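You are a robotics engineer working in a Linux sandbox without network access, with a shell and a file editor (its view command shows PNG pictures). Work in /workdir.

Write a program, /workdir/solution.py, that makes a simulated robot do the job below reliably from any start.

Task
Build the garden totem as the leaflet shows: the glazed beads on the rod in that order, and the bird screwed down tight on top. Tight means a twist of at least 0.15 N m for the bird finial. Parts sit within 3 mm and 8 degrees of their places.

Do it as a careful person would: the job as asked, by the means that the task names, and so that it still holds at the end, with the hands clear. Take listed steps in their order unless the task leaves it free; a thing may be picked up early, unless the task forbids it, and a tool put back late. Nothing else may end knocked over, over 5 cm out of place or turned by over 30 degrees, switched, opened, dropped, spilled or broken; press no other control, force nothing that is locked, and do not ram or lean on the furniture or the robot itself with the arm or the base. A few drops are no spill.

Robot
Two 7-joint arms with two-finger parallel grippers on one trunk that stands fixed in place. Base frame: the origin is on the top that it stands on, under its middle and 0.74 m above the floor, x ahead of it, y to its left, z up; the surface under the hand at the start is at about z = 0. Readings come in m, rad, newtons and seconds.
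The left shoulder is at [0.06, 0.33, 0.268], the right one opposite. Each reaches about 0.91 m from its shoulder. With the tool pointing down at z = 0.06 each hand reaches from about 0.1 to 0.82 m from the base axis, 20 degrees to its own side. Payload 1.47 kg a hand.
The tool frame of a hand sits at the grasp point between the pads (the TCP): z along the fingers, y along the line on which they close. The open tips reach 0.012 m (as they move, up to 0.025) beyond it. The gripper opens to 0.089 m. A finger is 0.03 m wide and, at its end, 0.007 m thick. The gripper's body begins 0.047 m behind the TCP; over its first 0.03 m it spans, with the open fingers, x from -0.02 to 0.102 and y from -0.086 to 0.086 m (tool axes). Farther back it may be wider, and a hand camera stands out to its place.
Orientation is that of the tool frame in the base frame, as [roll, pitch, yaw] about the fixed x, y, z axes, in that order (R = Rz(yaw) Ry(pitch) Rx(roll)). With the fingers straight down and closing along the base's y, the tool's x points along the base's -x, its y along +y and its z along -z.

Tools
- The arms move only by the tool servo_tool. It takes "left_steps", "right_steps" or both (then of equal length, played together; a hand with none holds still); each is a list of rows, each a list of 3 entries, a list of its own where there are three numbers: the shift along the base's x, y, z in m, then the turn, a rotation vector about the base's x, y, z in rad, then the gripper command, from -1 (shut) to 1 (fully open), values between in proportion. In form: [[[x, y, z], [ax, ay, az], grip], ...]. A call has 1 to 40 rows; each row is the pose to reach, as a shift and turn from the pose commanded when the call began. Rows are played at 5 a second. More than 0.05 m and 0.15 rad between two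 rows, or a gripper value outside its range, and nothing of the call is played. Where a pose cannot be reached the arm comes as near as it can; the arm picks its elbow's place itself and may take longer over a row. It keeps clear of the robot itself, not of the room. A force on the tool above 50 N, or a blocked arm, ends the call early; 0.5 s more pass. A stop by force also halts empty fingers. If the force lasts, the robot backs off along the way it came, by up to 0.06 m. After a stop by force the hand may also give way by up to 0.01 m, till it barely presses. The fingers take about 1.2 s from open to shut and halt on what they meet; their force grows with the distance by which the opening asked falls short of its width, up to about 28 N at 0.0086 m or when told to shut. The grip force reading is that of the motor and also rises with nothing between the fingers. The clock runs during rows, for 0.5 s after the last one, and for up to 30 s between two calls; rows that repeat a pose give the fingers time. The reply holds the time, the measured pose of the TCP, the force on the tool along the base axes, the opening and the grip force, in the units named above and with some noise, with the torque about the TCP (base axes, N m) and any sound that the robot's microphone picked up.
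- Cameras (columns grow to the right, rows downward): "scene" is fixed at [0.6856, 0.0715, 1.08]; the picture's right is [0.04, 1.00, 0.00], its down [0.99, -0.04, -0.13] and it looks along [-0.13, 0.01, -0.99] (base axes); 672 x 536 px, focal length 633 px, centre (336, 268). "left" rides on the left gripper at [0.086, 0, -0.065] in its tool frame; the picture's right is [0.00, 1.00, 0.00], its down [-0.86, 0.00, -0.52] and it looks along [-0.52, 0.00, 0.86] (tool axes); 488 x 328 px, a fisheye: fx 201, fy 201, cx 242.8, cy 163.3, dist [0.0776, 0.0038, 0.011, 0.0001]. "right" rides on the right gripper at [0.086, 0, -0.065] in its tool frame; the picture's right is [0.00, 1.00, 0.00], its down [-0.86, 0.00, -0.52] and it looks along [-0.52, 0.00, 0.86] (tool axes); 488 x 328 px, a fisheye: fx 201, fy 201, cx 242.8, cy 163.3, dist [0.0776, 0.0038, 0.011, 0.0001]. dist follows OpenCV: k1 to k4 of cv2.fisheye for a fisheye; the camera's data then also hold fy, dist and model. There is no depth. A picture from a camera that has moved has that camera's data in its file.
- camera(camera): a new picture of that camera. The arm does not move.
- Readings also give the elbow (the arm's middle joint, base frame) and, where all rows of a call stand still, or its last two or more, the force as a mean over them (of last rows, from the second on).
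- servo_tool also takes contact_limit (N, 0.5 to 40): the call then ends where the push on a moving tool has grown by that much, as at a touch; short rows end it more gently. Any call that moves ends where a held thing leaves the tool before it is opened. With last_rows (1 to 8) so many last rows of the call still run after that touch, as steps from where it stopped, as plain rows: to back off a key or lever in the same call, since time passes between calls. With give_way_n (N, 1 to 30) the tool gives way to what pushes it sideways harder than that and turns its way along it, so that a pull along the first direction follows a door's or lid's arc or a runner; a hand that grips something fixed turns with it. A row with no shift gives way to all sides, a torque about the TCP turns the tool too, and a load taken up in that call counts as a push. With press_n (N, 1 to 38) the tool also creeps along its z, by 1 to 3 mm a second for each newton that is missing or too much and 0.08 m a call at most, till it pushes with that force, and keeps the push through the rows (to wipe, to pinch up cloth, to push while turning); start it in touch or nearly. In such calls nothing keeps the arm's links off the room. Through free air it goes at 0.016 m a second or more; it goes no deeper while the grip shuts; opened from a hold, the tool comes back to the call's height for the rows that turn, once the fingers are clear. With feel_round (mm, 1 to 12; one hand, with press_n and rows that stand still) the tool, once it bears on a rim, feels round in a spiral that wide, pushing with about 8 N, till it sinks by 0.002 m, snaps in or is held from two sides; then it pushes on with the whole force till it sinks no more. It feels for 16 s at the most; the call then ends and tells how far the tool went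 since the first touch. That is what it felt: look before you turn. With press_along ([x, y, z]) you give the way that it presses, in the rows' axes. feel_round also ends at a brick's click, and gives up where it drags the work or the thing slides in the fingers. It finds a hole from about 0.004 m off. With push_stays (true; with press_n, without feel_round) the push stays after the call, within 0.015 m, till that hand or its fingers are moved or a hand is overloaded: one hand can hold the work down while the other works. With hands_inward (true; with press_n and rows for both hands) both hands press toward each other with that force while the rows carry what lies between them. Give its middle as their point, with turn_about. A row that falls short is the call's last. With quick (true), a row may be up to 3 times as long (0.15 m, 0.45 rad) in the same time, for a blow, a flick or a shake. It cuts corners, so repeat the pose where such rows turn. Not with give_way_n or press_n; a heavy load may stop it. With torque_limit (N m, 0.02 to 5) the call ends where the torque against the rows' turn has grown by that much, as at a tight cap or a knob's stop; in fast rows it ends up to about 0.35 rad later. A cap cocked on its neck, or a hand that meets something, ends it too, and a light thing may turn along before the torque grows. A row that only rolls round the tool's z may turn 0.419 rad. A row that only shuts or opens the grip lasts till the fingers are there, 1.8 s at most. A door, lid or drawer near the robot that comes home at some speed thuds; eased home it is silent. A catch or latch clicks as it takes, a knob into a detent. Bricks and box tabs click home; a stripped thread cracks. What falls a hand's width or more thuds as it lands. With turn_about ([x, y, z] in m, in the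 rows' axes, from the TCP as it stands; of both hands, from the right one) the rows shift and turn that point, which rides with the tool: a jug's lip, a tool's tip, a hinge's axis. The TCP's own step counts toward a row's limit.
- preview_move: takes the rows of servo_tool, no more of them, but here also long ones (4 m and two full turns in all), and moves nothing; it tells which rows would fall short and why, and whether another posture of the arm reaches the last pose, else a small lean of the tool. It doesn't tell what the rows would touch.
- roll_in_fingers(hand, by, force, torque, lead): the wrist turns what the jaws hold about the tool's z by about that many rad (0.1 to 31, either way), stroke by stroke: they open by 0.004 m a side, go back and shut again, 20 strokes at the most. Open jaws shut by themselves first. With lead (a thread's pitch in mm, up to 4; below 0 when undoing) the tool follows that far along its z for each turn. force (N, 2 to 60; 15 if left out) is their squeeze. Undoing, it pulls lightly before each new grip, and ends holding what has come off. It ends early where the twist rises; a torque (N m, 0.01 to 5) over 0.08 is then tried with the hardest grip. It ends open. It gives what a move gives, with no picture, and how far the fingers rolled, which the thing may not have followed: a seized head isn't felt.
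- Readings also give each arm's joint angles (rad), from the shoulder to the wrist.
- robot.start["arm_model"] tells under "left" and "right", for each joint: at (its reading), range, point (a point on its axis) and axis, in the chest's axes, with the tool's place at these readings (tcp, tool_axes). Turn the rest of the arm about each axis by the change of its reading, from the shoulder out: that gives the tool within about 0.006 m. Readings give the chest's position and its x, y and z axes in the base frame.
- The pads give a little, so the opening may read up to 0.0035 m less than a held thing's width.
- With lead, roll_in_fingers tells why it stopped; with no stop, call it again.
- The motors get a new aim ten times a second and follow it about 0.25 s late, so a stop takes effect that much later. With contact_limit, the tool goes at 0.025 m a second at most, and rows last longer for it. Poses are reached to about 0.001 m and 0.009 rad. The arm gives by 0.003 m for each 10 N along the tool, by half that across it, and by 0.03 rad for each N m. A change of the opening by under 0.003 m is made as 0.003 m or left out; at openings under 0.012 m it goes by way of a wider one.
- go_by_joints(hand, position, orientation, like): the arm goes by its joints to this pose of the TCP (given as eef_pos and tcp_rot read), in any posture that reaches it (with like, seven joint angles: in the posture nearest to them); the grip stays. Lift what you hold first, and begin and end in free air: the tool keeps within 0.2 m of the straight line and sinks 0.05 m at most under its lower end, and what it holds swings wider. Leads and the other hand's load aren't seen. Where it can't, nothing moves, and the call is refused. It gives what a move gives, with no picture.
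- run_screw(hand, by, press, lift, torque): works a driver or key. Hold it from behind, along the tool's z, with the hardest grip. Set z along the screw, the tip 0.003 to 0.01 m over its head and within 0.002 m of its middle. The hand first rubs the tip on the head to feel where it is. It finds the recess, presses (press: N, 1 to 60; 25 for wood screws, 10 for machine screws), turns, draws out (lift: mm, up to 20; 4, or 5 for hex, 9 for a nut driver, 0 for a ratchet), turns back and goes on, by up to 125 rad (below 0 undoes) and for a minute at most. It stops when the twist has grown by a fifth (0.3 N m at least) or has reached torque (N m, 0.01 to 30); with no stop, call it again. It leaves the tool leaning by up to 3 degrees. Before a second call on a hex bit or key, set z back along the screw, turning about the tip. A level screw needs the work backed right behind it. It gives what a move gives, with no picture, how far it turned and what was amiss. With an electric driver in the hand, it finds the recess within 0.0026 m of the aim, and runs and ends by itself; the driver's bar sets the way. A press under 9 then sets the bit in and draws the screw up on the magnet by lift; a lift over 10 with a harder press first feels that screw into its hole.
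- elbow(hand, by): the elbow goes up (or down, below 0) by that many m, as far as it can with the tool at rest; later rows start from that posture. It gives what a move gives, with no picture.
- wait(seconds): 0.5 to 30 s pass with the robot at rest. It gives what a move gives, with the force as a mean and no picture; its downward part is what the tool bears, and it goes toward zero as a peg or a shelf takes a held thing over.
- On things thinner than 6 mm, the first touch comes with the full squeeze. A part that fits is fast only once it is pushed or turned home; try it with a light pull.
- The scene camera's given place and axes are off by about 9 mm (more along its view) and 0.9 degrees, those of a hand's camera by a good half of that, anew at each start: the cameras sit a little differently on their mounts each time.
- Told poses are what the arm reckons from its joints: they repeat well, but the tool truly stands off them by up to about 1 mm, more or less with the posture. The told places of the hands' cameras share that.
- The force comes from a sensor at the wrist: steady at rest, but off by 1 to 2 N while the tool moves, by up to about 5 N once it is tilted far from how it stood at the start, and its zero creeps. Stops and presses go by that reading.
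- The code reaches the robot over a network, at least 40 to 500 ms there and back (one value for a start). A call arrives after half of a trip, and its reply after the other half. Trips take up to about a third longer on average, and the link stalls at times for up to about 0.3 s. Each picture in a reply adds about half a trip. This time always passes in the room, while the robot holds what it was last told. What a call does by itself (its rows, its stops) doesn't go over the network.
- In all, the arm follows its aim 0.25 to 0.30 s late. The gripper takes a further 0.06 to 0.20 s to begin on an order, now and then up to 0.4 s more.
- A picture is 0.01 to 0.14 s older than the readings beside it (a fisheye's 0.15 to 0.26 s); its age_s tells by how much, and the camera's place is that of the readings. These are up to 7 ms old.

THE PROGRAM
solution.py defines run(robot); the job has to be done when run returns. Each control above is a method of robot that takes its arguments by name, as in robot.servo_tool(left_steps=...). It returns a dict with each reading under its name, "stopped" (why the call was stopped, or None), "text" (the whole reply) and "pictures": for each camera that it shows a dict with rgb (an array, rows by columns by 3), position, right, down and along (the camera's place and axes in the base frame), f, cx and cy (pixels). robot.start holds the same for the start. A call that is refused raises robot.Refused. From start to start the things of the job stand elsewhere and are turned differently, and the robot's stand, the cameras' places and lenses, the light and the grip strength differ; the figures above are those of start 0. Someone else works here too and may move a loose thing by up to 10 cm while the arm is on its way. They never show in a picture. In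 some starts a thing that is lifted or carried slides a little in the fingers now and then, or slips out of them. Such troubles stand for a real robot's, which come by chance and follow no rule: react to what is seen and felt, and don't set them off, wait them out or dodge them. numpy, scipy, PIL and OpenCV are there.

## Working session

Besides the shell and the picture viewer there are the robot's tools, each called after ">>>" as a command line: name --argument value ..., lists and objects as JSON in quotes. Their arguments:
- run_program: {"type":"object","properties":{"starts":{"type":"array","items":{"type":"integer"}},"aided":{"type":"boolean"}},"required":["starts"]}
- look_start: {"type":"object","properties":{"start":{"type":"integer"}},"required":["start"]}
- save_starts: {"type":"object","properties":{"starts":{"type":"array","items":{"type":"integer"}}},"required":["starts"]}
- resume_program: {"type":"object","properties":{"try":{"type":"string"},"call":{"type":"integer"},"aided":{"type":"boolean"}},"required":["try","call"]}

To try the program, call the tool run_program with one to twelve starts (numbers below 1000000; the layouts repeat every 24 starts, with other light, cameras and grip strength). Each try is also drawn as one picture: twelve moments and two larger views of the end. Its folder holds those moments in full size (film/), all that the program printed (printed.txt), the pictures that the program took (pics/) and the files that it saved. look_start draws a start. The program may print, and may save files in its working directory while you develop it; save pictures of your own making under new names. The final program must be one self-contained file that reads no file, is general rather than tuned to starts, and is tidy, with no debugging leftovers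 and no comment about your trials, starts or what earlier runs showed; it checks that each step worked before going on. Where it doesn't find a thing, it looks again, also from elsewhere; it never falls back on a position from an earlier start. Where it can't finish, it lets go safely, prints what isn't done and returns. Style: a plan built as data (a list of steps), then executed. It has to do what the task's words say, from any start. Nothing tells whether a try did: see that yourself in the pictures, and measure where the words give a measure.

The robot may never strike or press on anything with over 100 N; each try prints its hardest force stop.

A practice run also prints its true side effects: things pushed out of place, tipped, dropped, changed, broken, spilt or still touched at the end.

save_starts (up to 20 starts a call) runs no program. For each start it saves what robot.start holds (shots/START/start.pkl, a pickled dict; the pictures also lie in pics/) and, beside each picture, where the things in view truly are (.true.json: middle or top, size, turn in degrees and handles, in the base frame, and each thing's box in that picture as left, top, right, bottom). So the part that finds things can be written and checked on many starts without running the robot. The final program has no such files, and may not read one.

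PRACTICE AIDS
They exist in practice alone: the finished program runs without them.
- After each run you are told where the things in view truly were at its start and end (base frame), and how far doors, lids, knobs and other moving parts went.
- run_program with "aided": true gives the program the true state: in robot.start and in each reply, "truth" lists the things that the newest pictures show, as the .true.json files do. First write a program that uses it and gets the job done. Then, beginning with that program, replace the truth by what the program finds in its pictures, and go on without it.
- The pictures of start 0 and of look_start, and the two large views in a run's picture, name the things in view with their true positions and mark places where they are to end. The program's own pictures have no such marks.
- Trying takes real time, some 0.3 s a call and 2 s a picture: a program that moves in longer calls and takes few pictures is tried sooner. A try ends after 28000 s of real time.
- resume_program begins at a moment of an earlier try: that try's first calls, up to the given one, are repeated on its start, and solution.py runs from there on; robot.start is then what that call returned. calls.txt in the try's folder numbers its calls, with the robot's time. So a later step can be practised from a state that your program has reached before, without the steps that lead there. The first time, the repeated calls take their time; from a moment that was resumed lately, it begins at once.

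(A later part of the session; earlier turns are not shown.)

```bash
cd /workdir && cat src/60_arm.py src/70_scout.py
```

```text
# ---------------------------------------------------------------- one arm

OPEN = 0.0888
PAD = 0.015              # half width of a finger
SLACK = 0.007            # room beside each open finger
TRAVEL_ROOM = 0.02
EYE, GAZE = np.array([0.086, 0, -0.065]), unit([-0.517, 0, 0.856])      # the hand camera, in tool axes


def finger_tip(gap):
    """How far the finger tips reach beyond the TCP at an opening."""
    return np.sqrt(0.055 ** 2 - (gap / 2 - 0.009) ** 2) - 0.030


def finger_points(gap):
    """Points on both fingers, in tool axes."""
    tip, across = finger_tip(gap), [-PAD, 0.0, PAD]
    one = np.vstack([grid(across, [0, 0.007], [0]), grid(across[::2], [0, 0.008], [-0.014]),
                     grid(across[::2], [0, 0.014], [-0.024]), grid(across[::2], [0.02], [-0.04]),
                     grid(across, [0.034], [-0.058])]) + [0, gap / 2, tip]
    return np.vstack([one, one * [1, -1, 1]])


def palm_gap(points):
    """Distance from points in tool axes to the hand's body, its camera and the block on its back."""
    return np.minimum.reduce([box_gap(points, [-0.02, -0.07, -0.1], [0.02, 0.07, -0.047]),
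                              box_gap(points, [0.02, -0.02, -0.1], [0.118, 0.02, -0.052]),
                              box_gap(points, [-0.056, -0.017, -0.113], [0.0, 0.017, -0.077]),
                              box_gap(points, [-0.0375, -0.04, -0.3], [0.0375, 0.04, -0.1])])


HAND_POINTS = np.vstack([grid([-0.02, 0.02], [-0.05, -0.025, 0, 0.025, 0.05], [-0.047, -0.077]),
                         grid([-0.02, 0.02], [-0.07, 0.07], [-0.075]),
                         grid([-0.0375, 0.0375], [-0.02, 0, 0.02], [-0.105, -0.15]),
                         grid([0.0], [-0.055, 0.055], [-0.145]),
                         grid([-0.056], [-0.017, 0.017], [-0.077, -0.113]),
                         grid([0.05], [-0.02, 0.02], [-0.075]),
                         grid([0.074, 0.106], [-0.023, 0, 0.023], [-0.048]),
                         grid([0.123], [-0.023, 0, 0.023], [-0.085])])
# Balls that cover the links: from joint point, to joint point, share of the way, offset along the link's hinge, radius.
LINK_BALLS = np.array([(0, 2, 0.0, 0.068, 0.063), (0, 2, 0.2, 0.068, 0.063), (0, 2, 0.4, 0.05, 0.063),
                       (0, 2, 0.45, 0, 0.06), (0, 2, 0.75, 0, 0.06),
                       (3, 4, 0.0, 0.04, 0.062), (3, 4, 0.0, -0.04, 0.062),
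                       (3, 4, 0.25, 0, 0.09), (3, 4, 0.5, 0, 0.085), (3, 4, 0.75, 0, 0.09), (3, 4, 1.0, 0, 0.085),
                       (5, 6, 0.5, 0, 0.07), (6, 6, 0.0, -0.09, 0.055), (6, 6, 0.0, 0, 0.05)])
POST_RADIUS, COLUMN_RADIUS = 0.08, 0.068


class Arm:
    """Motion of one arm, with checks of its way against the room and the robot itself."""

    def __init__(self, robot, name, room, readings):
        self.robot, self.name, self.room, self.readings = robot, name, room, readings
        self.chain = Chain(robot.start["arm_model"][name], np.array(robot.start["chest position"]))
        self.camera = Camera(robot, name)
        self.other = None
        self.grip = 1.0
        self.load = self.held = None        # the name of the part in the fingers, and its pose in tool axes
        self.width = OPEN                   # the width of that part between the fingers
        self.way_out = []                   # poses that lead from a tight place back into free air
        self.parked = False
        self.random = np.random.default_rng(0)

    def reading(self, key):
        return np.array(self.readings[f"{self.name}_{key}"])

    @property
    def q(self):
        return self.reading("joint angles")

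    @property
    def pose(self):
        return Pose(self.reading("eef_pos"), Rotation.from_euler("xyz", self.reading("tcp_rot")).as_matrix())

    @property
    def gap(self):
        return float(self.reading("finger_gap"))

    @property
    def wrench(self):
        """The force and the torque on the tool."""
        return np.array([self.reading("contact_force"), self.reading("ft_torque")])

    @property
    def holds(self):
        return self.load is not None and self.gap > 0.6 * self.width

    def check_hold(self):
        if not self.holds:
            raise Trouble(f"the {self.load} has slipped out of the fingers")

    def call(self, tool, **arguments):
        """Work one of the robot's controls; tells why the call was stopped, if it was."""
        self.parked = False
        reply = getattr(self.robot, tool)(**arguments)
        self.readings.update(reply)
        return reply["stopped"]

    # ---- checking postures and ways

    def balls(self, q):
        """Tool places and axes, and the middles of the link balls."""
        p, R, points, axes = self.chain.forward(q)
        first, last = LINK_BALLS[:, :2].astype(int).T
        a, b, side = points[:, first], points[:, last], axes[:, np.maximum(first, 1)] * self.chain.axes[0, 2]
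        return p, R, a + LINK_BALLS[:, 2, None] * (b - a) + LINK_BALLS[:, 3, None] * side

    def column_gap(self, points):
        return cylinder_gap(points - self.chain.shoulder * [1, 1, 0], COLUMN_RADIUS, 0, 0.32)

    def hull(self):
        """Balls that cover the whole arm as it stands: their middles and their radii."""
        column = self.chain.shoulder - np.outer([0, 0.07, 0.14, 0.21], UP)
        hand = self.pose.outward([[0, 0, -0.04], [0.06, 0, -0.09], [0, 0, -0.17]])
        return (np.vstack([column, self.balls(self.q[None])[2][0], hand]),
                np.r_[[COLUMN_RADIUS] * 4, LINK_BALLS[:, 4], 0.09, 0.06, 0.06])

    def body_gap(self, points):
        """Distance to the robot's post and the other arm."""
        centres, radii = self.other.hull()
        gap = (np.linalg.norm(points[..., None, :] - centres, axis=-1) - radii).min(-1)
        return np.minimum(gap, cylinder_gap(points, POST_RADIUS, 0, 1))

    def link_room(self, q):
        """Least distance of the links from everything else."""
        balls, room, radii = self.balls(q)[2], self.room, LINK_BALLS[:, 4]
        gap = np.minimum.reduce([balls[..., 2] - PARTS_TOP + 0.02, room.totem_gap(balls), room.furniture_gap(balls),
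                                 self.body_gap(balls) + 0.02]) - radii
        return np.minimum(gap.min(1), (self.column_gap(balls[:, -4:]) - radii[-4:] + 0.02).min(1))

    def rod_room(self, p, R):
        """Least distance of the hand's body from the rod."""
        rod = self.room.foot.p + np.linspace(0.06, ROD_TOP, 9)[:, None] * UP
        return palm_gap((rod - p[:, None]) @ R).min(1) - ROD_RADIUS

    def hand_room(self, p, R, gaps, skip=None):
        """Least distance of the hand from the ground and totem, and from everything else."""
        local = np.vstack([HAND_POINTS] + [finger_points(gap) for gap in gaps])
        points, room = p[:, None] + local @ R.transpose(0, 2, 1), self.room
        others = np.minimum.reduce([room.parts_gap(points, skip), room.furniture_gap(points), self.column_gap(points)])
        below = np.minimum(room.ground_gap(points), room.totem_gap(points)).min(1)
        return np.minimum(below, self.rod_room(p, R)), others.min(1)

    def free_room(self, q):
        """Least distance of the whole arm, with what it holds, from everything else and from the layer of parts."""
        p, R, _ = self.balls(q)
        room, local = self.room, np.vstack([HAND_POINTS, finger_points(self.gap)])
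        points = p[:, None] + local @ R.transpose(0, 2, 1)
        hand = p[:, None] + np.array([[0, 0, -0.03], [0.06, 0, -0.09]]) @ R.transpose(0, 2, 1)
        gaps = [points[..., 2] - PARTS_TOP, room.totem_gap(points), room.furniture_gap(points), self.column_gap(points),
                self.body_gap(hand) - 0.07, room.totem_gap(p[:, None]) - self.gap / 2]
        if self.load:
            held = (p + R @ self.held.p)[:, None]
            gaps += [gap - SHAPES[self.load].bound
                     for gap in (held[..., 2] - PARTS_TOP, room.totem_gap(held), room.furniture_gap(held))]
        return np.minimum.reduce([self.link_room(q), self.rod_room(p, R)] + [gap.min(1) for gap in gaps])

    def turret_range(self):
        """How far the first joint can turn either way before the shoulder comes near the furniture."""
        turns = np.linspace(self.chain.low[0], self.chain.high[0], 120)
        q = np.tile(self.q, (len(turns) + 1, 1))
        q[1:, 0] = turns
        gap = self.room.furniture_gap(self.balls(q)[2][:, 0]) - LINK_BALLS[0, 4]
        blocked = turns[gap[1:] < min(1.3 * TRAVEL_ROOM, gap[0])]
        return (blocked[blocked < q[0, 0]].max(initial=turns[0]) + 0.05,
                blocked[blocked > q[0, 0]].min(initial=turns[-1]) - 0.05)

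    def best_postures(self, ways):
        """For each way (tool poses joined by straight lines) the best first posture and its cost."""
        costs, postures = np.full(len(ways), np.inf), np.zeros((len(ways), 7))
        if not ways:
            return costs, postures
        first, owner = self.chain.postures([way[0] for way in ways], self.q, self.turret_range())
        if not len(first):
            return costs, postures
        q, good = first, np.ones(len(first), bool)
        spare, room, moved = self.chain.spare(q), self.link_room(q), np.zeros(len(q))
        good &= room > 0.5 * TRAVEL_ROOM
        for k in range(1, len(ways[0])):
            for share in (0.33, 0.67, 1.0):
                poses = [way[k - 1].toward(way[k], share) for way in ways]
                after, reached = self.chain.follow(q, np.array([pose.p for pose in poses])[owner],
                                                   np.array([pose.R for pose in poses])[owner], 4)
                moved += np.abs(after - q).max(1)
                q, good = after, good & reached
                spare, room = np.minimum(spare, self.chain.spare(q)), np.minimum(room, self.link_room(q))
        cost = (0.15 * np.linalg.norm(first - self.q, axis=1) + 0.6 * moved
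                + 4 * np.maximum(0.5 - spare, 0) + 25 * np.maximum(0.05 - room, 0))
        cost[~good | (spare < 0.1) | (room < 0.005)] = np.inf
        for k in np.argsort(-cost):
            costs[owner[k]], postures[owner[k]] = cost[k], first[k]
        return costs, postures

    def legs_clear(self, starts, ends, ease):
        """Which moves by joints stay clear, and close enough to the straight line for the robot to accept them."""
        share = np.linspace(0, 1, 24)
        q = starts[:, None] + share[:, None] * (ends - starts)[:, None]
        p = self.chain.forward(q.reshape(-1, 7))[0].reshape(len(q), -1, 3)
        line = p[:, :1] + share[:, None] * (p[:, -1:] - p[:, :1])
        good = (np.linalg.norm(p - line, axis=-1).max(1) < 0.17)
        good &= p[..., 2].min(1) > np.minimum(p[:, 0, 2], p[:, -1, 2]) - 0.04
        if good.any():
            room = self.free_room(q[good].reshape(-1, 7)).reshape(good.sum(), -1)
            gone = np.linalg.norm(p[good][:, :, None] - ease[0], axis=-1)
            good[good] = (room >= np.minimum(TRAVEL_ROOM, (ease[1] + 0.15 * gone).min(-1))).all(1)
        return good

    def stopovers(self, ends, count):
        """Free postures scattered about the way between two postures, mostly higher up."""
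        random = self.random
        share = np.clip(random.uniform(-0.25, 1.25, (count, 1)), 0, 1)
        scatter = random.uniform(0, 1, (count, 1))
        q = ends[0] + share * (ends[1] - ends[0]) + scatter * random.normal(0, 0.4, (count, 7))
        q = np.clip(q, self.chain.low + 0.15, self.chain.high - 0.15)
        first, last = self.chain.forward(ends)[0]
        p = first + share * (last - first) + scatter * random.normal(0, 0.12, (count, 3)) * [1, 1, 0]
        p[:, 2] += random.uniform(0, 1, count) * np.maximum(0.45 - p[:, 2], 0.08)
        q, reached = self.chain.follow(q, p, self.chain.forward(q)[1], 10, self.turret_range())
        q = q[reached & (self.chain.spare(q) > 0.1)]
        return q[self.free_room(q) > 1.2 * TRAVEL_ROOM]

    def route(self, goal):
        """Postures that lead from the present one to the goal through free air, if there are any."""
        ends = np.array([self.q, goal])
        ease = self.chain.forward(ends)[0], self.free_room(ends) - 4 * MM
        if self.legs_clear(ends[:1], ends[1:], ease)[0]:
            return [goal]
        for count in (30, 120, 400):
            nodes = np.vstack([ends, self.stopovers(ends, count)])
            lengths = 1 + np.linalg.norm(nodes[:, None] - nodes, axis=-1) ** 1.3
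            clear = np.zeros(lengths.shape, bool)
            a, b = np.repeat([0, 1], len(nodes)), np.tile(np.arange(len(nodes)), 2)
            for _ in range(count):
                clear[a, b] = clear[b, a] = good = self.legs_clear(nodes[a], nodes[b], ease)
                lengths[a[~good], b[~good]] = lengths[b[~good], a[~good]] = np.inf
                way, before = [0], dijkstra(lengths, indices=1, return_predecessors=True)[1]
                while before[way[-1]] >= 0:
                    way.append(before[way[-1]])
                if way[-1] != 1:
                    break
                a, b = np.array(way[:-1]), np.array(way[1:])
                a, b = a[~clear[a, b]], b[~clear[a, b]]
                if not len(a):
                    return list(nodes[way[1:]])
        return None

    # ---- moving

    def go(self, q, halvings=2):
        """Go by joints to a posture. A move that the robot refuses is made in halves, at last as a straight line."""
        p, R, _, _ = self.chain.forward(q[None])
        try:
            stopped = self.call("go_by_joints", hand=self.name, position=p[0].tolist(),
                                orientation=roll_pitch_yaw(R[0]).tolist(), like=q.tolist())
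        except self.robot.Refused:
            if halvings:
                self.go((self.q + q) / 2, halvings - 1)
                return self.go(q, halvings - 1)
            stopped = self.slide(Pose(p[0], R[0]))
        if stopped:
            raise Trouble(f"the {self.name} arm was {stopped}")

    def travel(self, postures, costs):
        """Go by joints to the cheapest of some postures that there is a way to; tells which one it was."""
        costs, route = np.array(costs, float), None
        for _ in range(4):
            if route is None and np.isfinite(costs).any():
                k = int(np.argmin(costs))
                route = self.route(postures[k])
                costs += 3 * (np.linalg.norm((postures - postures[k])[:, :6], axis=1) < 1.2)
                costs[k] = np.inf
        if route is None:
            raise OutOfReach(f"the {self.name} arm finds no clear way")
        for q in route:
            self.go(q)
        return k

    def begin(self, ways, extra_costs=0.0):
        """Go to the beginning of the best of some ways; gives that way."""
        costs, postures = self.best_postures(ways)
        return ways[self.travel(postures, costs + extra_costs)]

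    def park(self):
        """Go where the arm is out of the other's way and off the parts."""
        if self.parked:
            return
        around = self.chain.shoulder * [1, 1, 0] + 0.38 * UP
< truncated lines 290-313 >
...r(pose.R @ last.R.T)) / 0.12, 1)
            for share in np.linspace(0, 1, int(np.ceil(count - 1e-6)) + 1)[1:]:
                between = last.toward(pose, share)
                rows.append([(between.p - start.p).tolist(), turn_vector(between.R @ start.R.T).tolist(), self.grip])
            last = pose
        return self.play(rows + rows[-1:] * rest, **limits)

    def shift(self, by, **options):
        return self.slide(self.pose.shifted(by), **options)

    def ease(self, pose):
        """Move slowly to a pose that should be reached without a touch."""
        stopped = self.slide(pose, contact_limit=8)
        if stopped:
            raise Trouble(f"the {self.name} hand was {stopped}")

    def step_over(self, pose, level):
        """Go straight up or down to a level, then over to a pose's place; twice if the tool misses it."""
        goal = pose.shifted((level - pose.p[2]) * UP)
        self.slide(self.pose.shifted((level - self.pose.p[2]) * UP), goal)
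        if np.linalg.norm(goal.p - self.pose.p) > 0.9 * MM:
            self.slide(goal)

    def side_push(self, idle):
        """The level part of the force on the tool, beyond the wrench `idle`; nothing if it is too faint to tell."""
        push = (self.wrench - idle)[0] * [1, 1, 0]
        return push * (np.linalg.norm(push) > 0.45)

    def feel_down(self, level, idle, step, limit, righting=False):
        """Give way to the push from the side, then go down to a level or till the force has grown by the limit.

        With `righting` the held part is also turned about its middle, as far as a rod that it jams on urges.
        """
        push, part = self.side_push(idle), self.pose @ self.held
        force, torque = self.wrench - idle
        tilting = (torque - np.cross(part.p - self.pose.p, force)) * [1, 1, 0]
        angle = 0.04 * (righting and np.linalg.norm(tilting) > 0.1)
        way = unit(push) * min(0.5 + 0.4 * np.linalg.norm(push), 2) * MM
        aside = Pose(part.p + way, turn(angle * unit(tilting)) @ part.R) @ self.held.inverse()
        return self.slide(aside, aside.shifted((level - aside.p[2]) * UP), step=step, contact_limit=limit)

    def rest(self, rows=2):
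        self.play([[[0, 0, 0], [0, 0, 0], self.grip]] * rows)

    def set_gap(self, gap):
        self.grip = float(np.clip(2 * gap / OPEN - 1, -1, 1))
        self.rest(3)

    def roll(self, angle, sink=0.0, **limits):
        """Turn the tool about its own z while it sinks."""
        axis = self.pose.axis
        shares = np.linspace(0, 1, int(abs(angle) / 0.4) + 2)[1:]
        rows = [[(share * sink * axis).tolist(), (share * angle * axis).tolist(), self.grip] for share in shares]
        stopped = self.play(rows + rows[-1:] * 2, **limits)
        self.way_out = [Pose(pose.p, self.pose.R) for pose in self.way_out]
        return stopped

    def withdraw(self):
        """Leave a tight place by the way noted on going in. Fingers that carry nothing open first."""
        way, self.way_out = self.way_out, []
        if way and not self.load:
            self.set_gap(self.width + 2 * SLACK)
        if way and all(self.slide(*way, contact_limit=15) for _ in range(3)):
            raise Trouble(f"the {self.name} hand was stopped on its way out")

    def let_go(self, *way_out):
        self.load, self.way_out = None, list(way_out)
        self.withdraw()

    def view(self):
        """A picture from the hand's camera, once the arm has come to rest."""
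        self.rest()
        return self.camera.view()


# ---------------------------------------------------------------- looking about

class Scout:
    """Keeps the room's places true to what the cameras show."""

    def __init__(self, robot, room, arms):
        self.robot, self.room, self.arms = robot, room, arms
        self.scene = Camera(robot, "scene")

    def arms_for(self, place):
        """Both arms, the one that is better placed for a point first."""
        return sorted(self.arms, key=lambda arm: abs(np.linalg.norm((place - arm.chain.shoulder)[:2]) - 0.42))

    def look(self, arm, target, distance, slant, unlike=()):
        """A picture of a target, about `slant` off the plumb line, from another side than the views in `unlike`."""
        arm.other.park()
        lean = slant - angle_between(GAZE, UP)
        headings, steeper, farther = grid(np.arange(16) * np.pi / 8, [-0.5, -0.25, 0, 0.25], [0, 0.4]).T
        turns = np.array([leaning(heading, lean + more) for heading, more in zip(headings, steeper)])
        eyes = target - distance * (1 + farther[:, None]) * (turns @ GAZE)
        costs, postures = arm.best_postures([[Pose(eye - R @ EYE, R)] for eye, R in zip(eyes, turns)])
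        costs += 2 * np.abs(steeper) + 3 * farther
        if np.linalg.norm((target - self.room.foot.p)[:2]) > FOOT_RADIUS:
            costs += 4 * self.room.hidden(eyes, target + 0.01 * UP, 0.0) + self.room.hidden(eyes, target, 0.02)
        for view in unlike:
            costs += 5 * np.maximum(unit(eyes - target) @ unit(view.pose.p - target) - 0.5, 0)
        costs[arm.free_room(postures) < TRAVEL_ROOM] = np.inf
        arm.travel(postures, costs)
        return arm.view()

    def without_arms(self, view):
        """A picture of the scene camera in which the white arms cannot be taken for the leaflet or the disc."""
        for arm in self.arms:
            view.blot("white", *arm.hull())
        return view

    def overview(self):
        """A picture of the scene camera, with both arms out of the way."""
        for arm in sorted(self.arms, key=lambda arm: np.linalg.norm(arm.pose.p - self.room.foot.p)):
            arm.park()
        return self.without_arms(self.scene.view())

    def align_scene(self, scene, hand_views):
        """Shift the scene camera's mount till it shows the foot where the hand cameras do."""
        (there, seen_there), (here, seen_here) = (find_rim("foot", views, self.room.foot, (0.04, 0.04, 0), 0.01, 0.008)
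                                                  for views in ([scene], hand_views))
        if min(seen_there, seen_here) > 0.5:
            self.scene.mount = self.scene.mount.shifted((here.p - there.p) @ scene.told.R)

    def find_board(self, views):
        """Find the board, which has the robot on its far side from the bench's front edge."""
        board, seen = find_rim("board", views, flat_pose(0.5, 0, 0), (0.25, 0.35, np.pi / 2), 0.035, 0.012)
        self.room.board = board @ flat_pose(0, 0, np.pi * (board.inward([0, 0, 0])[1] > 0))
        return seen > 0.6

    def find_leaflet(self, views, finest):
        behind_board = self.room.board @ flat_pose(0, -0.3, 0)
        self.room.leaflet, seen = find_rim("leaflet", views, behind_board, (0.15, 0.08, 0.3), 0.02, finest)
        return seen > 0.25

    def find_bench(self):
        """Find the board, the foot and the leaflet roughly; gives the hand cameras' views."""
        room, cameras = self.room, [self.scene] + [arm.camera for arm in self.arms]
        scene, *views = (View(self.robot.start["pictures"][camera.name], camera) for camera in cameras)
        for _ in range(3):
            if self.find_board([self.without_arms(scene)] + views) and self.find_foot([scene] + views):
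                self.align_scene(scene, views)
                if self.find_board([scene] + views) and self.find_leaflet([scene] + views, 0.012):
                    break
            for arm in self.arms:
                arm.shift(0.06 * UP, contact_limit=8)
            scene, views = self.scene.view(), views + [arm.view() for arm in self.arms]
        else:
            raise Trouble("the board, the foot or the leaflet is not to be seen")
        room.back = max(-BENCH[0, 1], *(0.085 - room.board.inward(arm.chain.shoulder)[1] for arm in self.arms))
        self.note_parts([scene] + views)
        return views

    def find_foot(self, views):
        foot, seen = find_rim("foot", views, self.room.board, (0.25, 0.12, 0), 0.02, 0.012)
        if seen > 0.4:
            self.room.foot = Pose(foot.p)
        return seen > 0.4

    def note_parts(self, views):
        """Note the loose parts that are new in the views, or gone from their places and seen elsewhere."""
        room = self.room
        for name in set(SHAPES) - set(room.stack) - {arm.load for arm in self.arms}:
            if name in room.loose:
                points = room.loose[name].p + 0.012 * CIRCLE
                clear = [view for view in views
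                         if view.shows(view.pixels(points)).all() and not room.hidden(view.pose.p, points[0])]
                if not clear or any(view.finds(SHAPES[name].glaze, points).mean() > 0.3 for view in clear):
                    continue
            places = likely_places(name, views, room)
            if places:
                room.loose[name] = Pose(places[0])

    def calibrate(self, arm):
        """Learn where a hand's camera truly sits, from looks at the foot and the beads round it."""
        room, views = self.room, []
        for distance, slant in ((0.36, 0.55), (0.24, 0.8), (0.42, 0.3), (0.22, 0.9), (0.3, 0.7)):
            try:
                views.append(self.look(arm, room.foot.p + 0.04 * UP, distance, slant, views))
            except OutOfReach:
                continue
        if len(views) < 3 or not self.find_foot(views):
            raise Trouble(f"the {arm.name} camera gets too few looks at the foot")
        marks = fit_mount(arm.camera, views, [(FOOT, room.foot)], (16, 10, 6, 4))
        room.foot = marks[0][1]
        self.note_parts(views)
        for name in (name for name in room.loose if name != "bird"):
            fit = standing_fit(name, views, crossing(name, views, room.loose[name].p, room), room)
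            if fit.quality > 0.4 and room.level_ground(fit.pose.p, fit.shape.radius):
                marks.append((fit.shape, fit.pose))
        room.foot = arm.camera.foot = fit_mount(arm.camera, views, marks, (4, 3, 2.5))[0][1]
        if Fit(FOOT, room.foot, views, [MM, MM, 0, 0, 0, 0], (2.5,)).quality < 0.5:
            raise Trouble(f"the {arm.name} camera's pictures do not agree")
        return views

    def survey(self):
        """Calibrate both hand cameras, and find the board and the leaflet exactly."""
        room = self.room
        for arm in sorted(self.arms, key=lambda arm: np.linalg.norm(arm.pose.p - room.foot.p)):
            arm.park()
        self.note_parts([self.scene.view()])
        views = [view for arm in self.arms for view in self.calibrate(arm)]
        room.board = find_rim("board", views, room.board, (0.04, 0.02, 0.04), 0.01, 0.004)[0]
        room.leaflet = find_rim("leaflet", views, room.leaflet, (0.04, 0.03, 0.06), 0.012, 0.005)[0]
        room.leaflet_doubt = 0.01

    def look_by_any(self, target, distance, slant, unlike=()):
        for arm in self.arms_for(target):
            try:
                return self.look(arm, target, distance, slant, unlike)
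            except OutOfReach:
                continue

    def search(self, name):
        """Places to try for a part: where it was seen last, then what ever more looks over the bench show."""
        room = self.room
        if name in room.loose:
            yield room.loose[name].p
        for arm in self.arms:
            arm.park()
        yield from likely_places(name, [self.scene.view()], room)[:2]
        for x, y in ((-0.2, 0), (0.2, 0), (-0.45, 0), (0.45, 0), (0, -0.12), (-0.4, -0.35), (0.4, -0.35), (0, -0.5)):
            view = self.look_by_any(room.board.outward([x, y, 0]), 0.4, 0.4)
            if view:
                yield from likely_places(name, [view], room)[:2]

    def examine(self, name, place):
        """The pose of a part near a place, from close looks; also brings its neighbours up to date."""
        room, views, unseen = self.room, [], 0
        while len(views) < 4 and unseen < 2:
            view = self.look_by_any(place, 0.19, 0.85, views[-2:])
            if view is None:
                break
            views.append(view)
            self.note_parts([view])
            near = [p for p in likely_places(name, [view], room) if np.linalg.norm(p - place) < 0.15]
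            place, unseen = near[0] if near else place, unseen + (not near)
            fit = resting_fit(name, views[-2:], place, room) if len(views) > 1 else None
            if fit and fit.worst > 0.4:
                for other, pose in room.loose.items():
                    if other != name and np.linalg.norm(pose.p - place) < 0.17:
                        beside = resting_fit(other, views[-2:], pose.p, room)
                        room.loose[other] = beside.pose if beside.worst > 0.3 else pose
                return fit.pose

    def locate(self, name):
        for place in self.search(name):
            pose = self.examine(name, place)
            if pose:
                self.room.loose[name] = pose
                return pose
        raise Trouble(f"the {name} is nowhere to be seen")

    def sight_foot(self, view):
        """Tells whether a view shows the foot about where it is believed to stand, and refines that place."""
        fit, camera = Fit(FOOT, view.camera.foot, [view], [0.004, 0.004, 0, 0, 0, 0]), view.camera
        seen = fit.quality > 0.4 and np.linalg.norm(fit.pose.p - camera.foot.p) < 0.005
        if seen:
            self.room.foot = camera.foot = camera.foot.toward(fit.pose, 0.35)
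        return seen

    def seek_foot(self, arm):
        """Find the foot anew with one arm's camera, from three sides."""
        room, views = self.room, []
        for _ in range(3):
            views.append(self.look(arm, room.foot.p + 0.04 * UP, 0.36, 0.5, views))
            self.find_foot(views)
        fit = Fit(FOOT, room.foot, views, [0.004, 0.004, 0, 0, 0, 0], (12, 8, 4, 2.5))
        if fit.quality < 0.3:
            raise Trouble("the foot is not to be seen")
        room.foot = arm.camera.foot = fit.pose

    def on_rod(self, name, views):
        """The fit of a part at its seat on the rod, if the views show it about there."""
        seat, bird = self.room.seat(name), name == "bird"
        guesses = [Pose(seat + 0.004 * UP, turn(k * np.pi / 6 * UP)) for k in range(12)] if bird else [Pose(seat)]
        fit = max((Fit(SHAPES[name], guess, views, [2 * MM, 2 * MM, 0.005, 0.02, 0.02, 0.3 * bird], (10, 5, 2.5))
                   for guess in guesses), key=lambda fit: fit.quality)
        if fit.quality > 0.3 and np.linalg.norm((fit.pose.p - seat)[:2]) < 0.006:
            return fit

    def see_on_rod(self, name):
        """Look at a part's seat on the rod from one side after the other; gives its fit once two views show it."""
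        views = []
        for _ in range(4):
            view = self.look_by_any(self.room.seat(name), 0.22, 1.1, views)
            if view is None:
                raise Trouble("there is no way to look at the totem")
            views.append(view)
            fit = len(views) > 1 and self.on_rod(name, views[-2:])
            if fit:
                return fit
```

```bash
cd /workdir && sed -n 283,320p src/60_arm.py && cat src/37_parts.py src/75_grasps.py
```

```text
        return ways[self.travel(postures, costs + extra_costs)]

    def park(self):
        """Go where the arm is out of the other's way and off the parts."""
        if self.parked:
            return
        around = self.chain.shoulder * [1, 1, 0] + 0.38 * UP
        poses = [Pose(around + radius * out, leaning(np.arctan2(out[1], out[0]) + heading, 0))
                 for out in CIRCLE[CIRCLE[:, 0] > -0.1] for radius in (0.3, 0.4) for heading in (-0.8, 0.8, -2.2, 2.2)]
        costs, postures = self.best_postures([[pose] for pose in poses])
        places = self.room.board.inward([pose.p for pose in poses])
        costs += 25 * np.maximum(0.33 - box_gap(places, -BOARD - UP, BOARD + UP), 0)
        costs += 25 * np.maximum(0.5 - np.linalg.norm(places[:, :2], axis=1), 0)
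        costs[(self.free_room(postures) < TRAVEL_ROOM) | (places[:, 1] < 0.16 - self.room.back)] = np.inf
        try:
            self.travel(postures, costs)
        except OutOfReach:
            self.shift(0.06 * UP, contact_limit=8)
            self.travel(postures, costs)
        self.parked = True

    def play(self, rows, **limits):
        return self.call("servo_tool", **{f"{self.name}_steps": rows}, **limits)

    def slide(self, *poses, step=0.025, rest=2, **limits):
        """Move the tool in straight lines through the poses."""
        start = last = self.pose
        rows = []
        for pose in poses:
            count = max(np.linalg.norm(pose.p - last.p) / step,
                        np.linalg.norm(turn_vector(pose.R @ last.R.T)) / 0.12, 1)
            for share in np.linspace(0, 1, int(np.ceil(count - 1e-6)) + 1)[1:]:
                between = last.toward(pose, share)
                rows.append([(between.p - start.p).tolist(), turn_vector(between.R @ start.R.T).tolist(), self.grip])
            last = pose
        return self.play(rows + rows[-1:] * rest, **limits)

    def shift(self, by, **options):


# ---------------------------------------------------------------- finding the parts in pictures

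def sightings(view, name, room):
    """Patches with a part's glaze and about its size: where each lies, and how well it suits."""
    shape, eye = SHAPES[name], view.pose.p
    mask = view.mask("white" if shape.glaze == "grey" else shape.glaze)
    mask = cv2.morphologyEx(mask, cv2.MORPH_OPEN, np.ones((3, 3), np.uint8))
    found = []
    for contour in cv2.findContours(mask, cv2.RETR_LIST, cv2.CHAIN_APPROX_NONE)[0]:
        if len(contour) < 20 or cv2.contourArea(contour, oriented=True) > 0:
            continue
        rays = view.rays(contour[:, 0].astype(float))
        frame = swing(UP, rays.mean(0))
        rays = rays @ frame
        flat = (rays[:, :2] / np.maximum(rays[:, 2:], 0.1)).astype(np.float32)
        middle, sides, _ = cv2.minAreaRect(flat)
        pixel = view.pixels_of_rays(frame @ np.r_[middle, 1])
        place = view.on_level(pixel, 0.027)
        if shape.glaze != "grey" and room.totem_gap(place[None])[0] < 0:
            place = view.on_level(pixel, FOOT_RIM + 0.015)
        distance = np.linalg.norm(place - eye)
        length, width = (np.sort(sides)[::-1] + 1 / view.focal[0]) * distance
        fill = cv2.contourArea(flat) / max(sides[0] * sides[1], 1e-9)
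        size = length / (shape.radius + shape.bound)
        if (0.65 < size < 1.35 and width > 0.45 * max(length, shape.height) and fill > 0.4
                and room.on_bench(place) and not room.hidden(eye, place)):
            found.append((place, fill * (1.2 - 2 * abs(size - 1)) / (0.5 + distance)))
    return found


def likely_places(name, views, room):
    """Where a part may lie by the views, the likeliest place first."""
    left, places = [s for view in views for s in sightings(view, name, room)], []
    while left:
        points, scores = (np.array(column) for column in zip(*left))
        near = np.linalg.norm(points[:, None] - points, axis=-1) < 0.035
        group = near[np.argmax(near @ scores)]
        places.append(np.average(points[group], axis=0, weights=scores[group] ** 3))
        left = [sighting for sighting, taken in zip(left, group) if not taken]
    return places


def crossing(name, views, about, room):
    """Where the sight lines to a part cross, near an expected place."""
    weights, pulls = 0.003 * np.eye(3), 0.003 * about
    for view in views:
        places = [place for place, _ in sightings(view, name, room) if np.linalg.norm(place - about) < 0.04]
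        if places:
            line = unit(places[0] - view.pose.p)
            across = np.eye(3) - np.outer(line, line)
            weights, pulls = weights + across, pulls + across @ places[0]
    return np.linalg.solve(weights, pulls)


def resting_turns(name):
    """The ways a part may have come to rest, roughly."""
    headings = turn(np.arange(12)[:, None] * np.pi / 6 * UP)
    if name == "bird":
        return [heading @ turn([roll, 0, 0]) for heading in headings for roll in (-np.pi / 2, 0, np.pi / 2)]
    turns = [np.eye(3)] + list(headings[::2] @ turn([0.4, 0, 0]))
    if name == "cone":
        return turns + list(headings @ turn([CONE_ON_SIDE, 0, 0])) + [turn([np.pi, 0, 0])]
    return turns + list(headings[:6] @ turn([np.pi / 2, 0, 0]))


def standing_fit(name, views, place, room, searches=(8, 4, 2.5)):
    """The fit of a bead that stands on the table or the board."""
    shape = SHAPES[name]
    level = room.support(place) + shape.height / 2
    return Fit(shape, Pose([*place[:2], level]), views, [0.01, 0.01, 0.0005, 0, 0, 0], searches)


def resting_fit(name, views, about, room):
    """The best fit of a loose part near a place, however it lies."""
    shape, place = SHAPES[name], crossing(name, views, about, room)
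    spreads = [0.01, 0.01, 0.01, 0.3, 0.3, 0.3 if name == "bird" else 0]
    rough = [Fit(shape, Pose(place, R), views, spreads, (9, 5)) for R in resting_turns(name)]
    rough.sort(key=lambda fit: -fit.quality)
    best = max((Fit(shape, fit.pose, views, spreads, (5, 3, 2.5)) for fit in rough[:3]), key=lambda fit: fit.quality)
    if name != "bird":
        standing = standing_fit(name, views, best.pose.p, room)
        upright = room.level_ground(best.pose.p, shape.radius) and abs(best.pose.axis[2]) > 0.8
        if standing.quality > (0.75 if upright else 0.97) * best.quality:
            return standing
    return best


def fit_mount(camera, views, marks, searches):
    """Fit a camera's mount together with the places of marks (shape and pose pairs); gives the marks anew."""
    def changed(change):
        shifts = np.c_[change[6:].reshape(-1, 2), np.zeros(len(marks))]
        return nudged(camera.mount, change[:6]), [(s, pose.shifted(by)) for (s, pose), by in zip(marks, shifts)]

    def misses(change):
        mount, moved = changed(change)
        drift = np.r_[mount.p, turn_vector(mount.R)] / spreads[:6]
        return np.concatenate([0.3 * drift] + [e.misses(*mark, mount) for mark, row in zip(moved, edges) for e in row])

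    spreads = np.array([0.005, 0.005, 0.008, 0.01, 0.01, 0.01] + [0.01] * 2 * len(marks))
    for search in searches:
        edges = [[Edges(view, shape, pose, search) for view in views] for shape, pose in marks]
        edges = [[e for e in row if len(e.normals) > 0.3 * e.expected] for row in edges]
        camera.mount, marks = changed(least_change(misses, spreads, scale=search / 5))
    return marks


# ---------------------------------------------------------------- ways to hold a part

HOVER = 0.012                       # height over the rod's top from which a part is put on
HEADINGS = np.arange(24) * np.pi / 12
LEANS = np.radians([-90, -75, -60, -45, -30, -15, 0, 15, 26, 33, 40, 50, 60, 75, 90])
PAD_MARGINS = {0.012: 0.0, 0.009: 0.3, 0.0065: 0.7, 0.0047: 1.2, 0.0036: 1.8}      # contact to pad's rim: cost
SOCKET_WIDTH, BODY_WIDTH = 0.029, 0.026
STANDING = 0.5                      # a bird that tilts by more than this lies


class Grasp:
    """A pose of the tool round a part. Grasps of one `family` differ only in how deep they take the part."""

    def __init__(self, part, tool, width, cost, family):
        self.part, self.tool, self.width, self.cost, self.family = part, tool, width, cost, family
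        self.held = tool.inverse() @ part

    def way(self):
        """From above, at right angles to the line on which the fingers close."""
        across = self.tool.R[:, 1]
        return [self.tool.shifted(0.075 * unit(UP - across * across[2])), self.tool]

    def reversed(self):
        """The same pinch with the camera on the other side."""
        return Grasp(self.part, self.tool @ flat_pose(0, 0, np.pi), self.width, self.cost, ("reversed", self.family))


def pinches(part, point, axes, width, family):
    """Grasps that pinch a point of a part, with the pads' low corners reaching less and less far past it.

    The low corners are those that are low as the part lies, or those that will be low once it stands.
    """
    R = part.R @ axes
    if R[2, 2] > -0.4 or abs(R[2, 1]) > 0.6:
        return []
    low_sides = {round(np.clip(-frame[2, 0] / 0.25, -1, 1), 1) for frame in (R, axes)}
    return [Grasp(part, Pose(part.outward(point) - R @ [side * (PAD - margin), 0, finger_tip(width) - margin], R),
                  width, cost + 3 * R[2, 1] ** 2 + 1 + R[2, 2], family)
            for side in low_sides for margin, cost in PAD_MARGINS.items()]


def spins(name, pose):
    """All poses that a bead looks the same in, beginning with its y axis level."""
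    level = unit(np.cross(UP, pose.axis)) if abs(pose.axis[2]) < 0.9999 else pose.R[:, 1]
    R = np.column_stack([np.cross(level, pose.axis), level, pose.axis])
    flips = [R] if SHAPES[name].waist else [R, R @ turn([0, np.pi, 0])]
    return [Pose(pose.p, flip @ turn(heading * UP)) for flip in flips for heading in HEADINGS]


def waist_grasps(name, pose):
    shape = SHAPES[name]
    leans = LEANS + np.pi * (name == "cone" and pose.tilt > 2.6)
    return [grasp for k, part in enumerate(spins(name, pose)) for lean in leans
            for grasp in pinches(part, shape.waist * UP, leaning(0, lean), 2 * shape.radius, (k, lean))]


def end_grasps(name, pose):
    """Grasps by the two ends, for a part that lies on its side."""
    point, width = ([-0.009, 0, -0.006], 0.042) if name == "bird" else ([0, 0, 0], SHAPES[name].height)
    return [grasp for flip in (-1, 1) for heading in HEADINGS
            for grasp in pinches(pose, point, turn(heading * UP) @ turn([flip * np.pi / 2, 0, 0]), width,
                                 ("ends", flip, heading))]


def socket_grasps(pose, pitches=(0.0, 0.3, 0.6)):
    """Grasps of the lying bird by its socket, the camera at the socket's end; a pitch leans the hand off the body."""
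    grasps = []
    for roll in HEADINGS:
        for pitch in pitches:
            R = pose.R @ turn(roll * UP) @ leaning(0, np.pi / 2 + pitch)
            for margin, cost in ((0.009, 0.0), (0.006, 0.8), (0.0035, 1.6)):
                contact = [-0.009 + 0.002 * pitch, 0, finger_tip(SOCKET_WIDTH) - margin + 0.003 * pitch]
                tool = Pose(pose.outward([0, 0, -0.0205]) - R @ contact, R)
                cost += 3 * abs(pitch) + 6 * R[2, 1] ** 2
                if R[2, 2] < -0.6:
                    grasps.append(Grasp(pose, tool, SOCKET_WIDTH, cost, (roll, pitch)))
    return grasps


def body_grasps(pose):
    """The two grasps of the bird from over its back, in which it is screwed on."""
    place = (finger_tip(BODY_WIDTH) - 0.009) * UP
    return [Grasp(pose, pose @ Pose(place, leaning(heading, 0)), BODY_WIDTH, 0.0, heading) for heading in (0, np.pi)]


def all_grasps(name, pose):
    """Every way to hold a part, whatever can be done with it then."""
    if name != "bird":
        return waist_grasps(name, pose) + end_grasps(name, pose)
    by_socket = socket_grasps(pose, (-0.45, -0.25, 0.0, 0.3, 0.6))
    return by_socket + [grasp.reversed() for grasp in by_socket] + body_grasps(pose) + end_grasps(name, pose)


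def tool_arrays(poses):
    return np.array([pose.p for pose in poses]), np.array([pose.R for pose in poses])


def clear_grasps(arm, name, grasps):
    """The best grasp of each family at which the hand touches nothing else."""
    best = {}
    for width in {grasp.width for grasp in grasps}:
        alike = [grasp for grasp in grasps if grasp.width == width]
        ground, others = arm.hand_room(*tool_arrays([grasp.tool for grasp in alike]), [width, width + 2 * SLACK], name)
        for grasp, below, beside in zip(alike, ground, others):
            grasp.cost += 300 * max(0.004 - below, 0) + 120 * max(0.015 - beside, 0)
            if below > 1.2 * MM and beside > 0 and grasp.cost < best.get(grasp.family, (np.inf,))[0]:
                best[grasp.family] = grasp.cost, grasp
    return [grasp for _, grasp in best.values()]


def passes_rod(arm, name, held, width):
    """Whether a bead that is held like this can go down to its seat with the hand clear of the rod and the stack."""
    room = arm.room
    seat = room.seat(name)
    tool = Pose(seat) @ held.inverse()
    rod = tool.inward(seat + np.linspace(0, ROD_TOP - seat[2], 40)[:, None] * UP)
    hand = tool.outward(np.vstack([HAND_POINTS, finger_points(width), finger_points(width + 2 * SLACK)]))
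    return tool.axis[2] < 0.15 and palm_gap(rod).min() > ROD_RADIUS + 3 * MM and room.totem_gap(hand).min() > 0.7 * MM


def over_rod(room, name, height=HOVER):
    return room.foot.p + UP * (ROD_TOP + SHAPES[name].height / 2 + height)


def rod_ways(arm, name, held, width):
    """Ways onto the rod from all sides: a place to look from, over the rod, at the seat, and away; with costs."""
    room, ways = arm.room, []
    for heading in HEADINGS:
        hover, seated = (Pose(p, turn(heading * UP)) @ held.inverse() for p in (over_rod(room, name), room.seat(name)))
        back = 0.025 * UP - 0.08 * (hover.R @ GAZE) * [1, 1, 0]
        ways.append([hover.shifted(back), hover, seated, seated.backed(0.08)])
    beside = np.minimum(*(arm.hand_room(*tool_arrays([way[k] for way in ways]), [width + 2 * SLACK], name)[1]
                          for k in (2, 3)))
    return ways, np.where(beside > 0.005, 100 * np.maximum(0.03 - beside, 0), np.inf)


def reaches_rod(arm):
    """Whether an arm can set the bird on the rod."""
    ways, extra = rod_ways(arm, "bird", body_grasps(Pose([0, 0, 0]))[0].held, BODY_WIDTH)
    return bool(np.isfinite(arm.best_postures(ways)[0] + extra).any())


def threading_grasps(arm, name, pose):
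    """The grasps of a bead in which this arm can also put it on the rod."""
    grasps, passing, costs = [], {}, {}
    for grasp in waist_grasps(name, pose):
        key = (grasp.family[1], *np.round(grasp.held.p, 3))
        if key not in passing:
            passing[key] = passes_rod(arm, name, grasp.held, grasp.width)
        if passing[key]:
            grasps.append(grasp)
    grasps = clear_grasps(arm, name, grasps)
    for grasp in grasps:
        lean = grasp.family[1]
        if lean not in costs:
            ways, extra = rod_ways(arm, name, grasp.held, grasp.width)
            costs[lean] = (arm.best_postures(ways)[0] + extra).min()
        grasp.cost += 0.5 * costs[lean]
    return grasps


def useful_grasps(arm, name, pose):
    """The grasps that lead on to the rod. For a lying bird they lead to the other hand first."""
    if name != "bird":
        return threading_grasps(arm, name, pose)
    if pose.tilt > STANDING:
        return clear_grasps(arm, name, socket_grasps(pose))
    return clear_grasps(arm, name, body_grasps(pose)) if reaches_rod(arm) else []


def lies_handy(arms, name, pose):
    """Whether one of the arms has a useful grasp of a part that lies like this."""
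    return any(np.isfinite(arm.best_postures([grasp.way() for grasp in useful_grasps(arm, name, pose)])[0]).any()
               for arm in arms)


def resting_ways(arm, lay):
    """Ways to put the held part down on a free spot of the board, upright if it can be; with postures and costs."""
    room, name, shape = arm.room, arm.load, SHAPES[arm.load]
    spots = room.board.outward(grid(np.arange(-0.24, 0.25, 0.04), [-0.09, -0.03, 0.03, 0.09], [BOARD[2]]))
    free = np.minimum.reduce([room.parts_gap(spots + 0.015 * UP), room.totem_gap(spots),
                              room.leaflet_gap(spots) - 0.06])
    stretch = np.abs([np.linalg.norm((spots - a.chain.shoulder)[:, :2], axis=1) - 0.44 for a in (arm, arm.other)])
    spot_costs = 60 * np.maximum(0.09 - free, 0) + np.dot([20, 60], np.maximum(stretch - 0.14, 0)) + stretch.sum(0)
    spot_costs[free < shape.bound + 0.005] = np.inf
    ways, costs = [], []
    on_side = [(turn([0, angle, 0]), 6.0) for angle in (-CONE_ON_SIDE, CONE_ON_SIDE) if name == "cone"]
    for R, cost in [(np.eye(3), 0.0), (lay.R, 4.0)] + on_side:
        tool = Pose(shape.depth(R) * UP, R) @ arm.held.inverse()
        lift = max(1.5 * MM - tool.outward(np.vstack([HAND_POINTS, finger_points(arm.width)]))[:, 2].min(), 0)
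        for k in np.argsort(spot_costs)[:20]:
            for heading in HEADINGS[::2]:
                down = Pose(spots[k] + lift * UP, turn(heading * UP)) @ tool
                ways.append([down.shifted(0.075 * UP), down])
                costs.append(cost + spot_costs[k] + 700 * lift)
    ground, others = arm.hand_room(*tool_arrays([way[1] for way in ways]), [arm.width + 2 * SLACK], name)
    reach, postures = arm.best_postures(ways)
    costs, handy = np.where((ground > 0) & (others > 0.01), reach + costs, np.inf), {}
    for k in np.argsort(costs)[:np.isfinite(costs).sum()]:
        part = ways[k][1] @ arm.held
        key = tuple(np.round([*part.p, *part.axis], 2))
        if key not in handy and len(handy) < 30 and sum(handy.values()) < 2:
            handy[key] = lies_handy((arm, arm.other), name, part)
        costs[k] += 0 if handy.get(key) else 12
    return ways, postures, costs


def taking_ways(bird):
    """Ways to take the bird from the other hand: two poses to look at it from, then the grasp."""
    return [[(grasp.tool @ flat_pose(0, 0, roll)).backed(0.11), grasp.tool.backed(0.11), grasp.tool]
            for grasp in body_grasps(bird) for roll in (-1.1, 1.1)]


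def way_room(arm, ways):
    """Least distance of the hand from the things of the room at the poses of each way."""
    return np.min([arm.hand_room(*tool_arrays(poses), [0.05], "bird") for poses in zip(*ways)], axis=(0, 1))


def meeting_postures(giver):
    """Postures of the giver in which the other hand can take the bird by its body; with costs."""
    taker, room, random = giver.other, giver.room, giver.random
    gives, takes = [], []
    while len(gives) < 500:
        place = room.board.outward(random.uniform([-0.3, -0.1, 0.13], [0.3, 0.1, 0.26]))
        toward = place - giver.chain.shoulder
        heading = np.arctan2(toward[1], toward[0]) + random.uniform(-1.5, 1.5)
        give = Pose(place, leaning(heading, random.uniform(0.3, 1.5)) @ turn(random.uniform(-0.5, 0.5) * UP))
        if room.totem_gap(place[None])[0] > 0.09:
            takes.append(taking_ways(give @ giver.held)[len(gives) % 4])
            gives.append([give, give.backed(0.12)])
    give_costs, postures = giver.best_postures(gives)
    near = np.minimum.reduce([giver.free_room(postures), way_room(giver, gives), way_room(taker, takes)])
    costs = give_costs + taker.best_postures(takes)[0] + [8 * way[0].p[2] for way in gives]
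    return postures, np.where(near > TRAVEL_ROOM, costs, np.inf)
```

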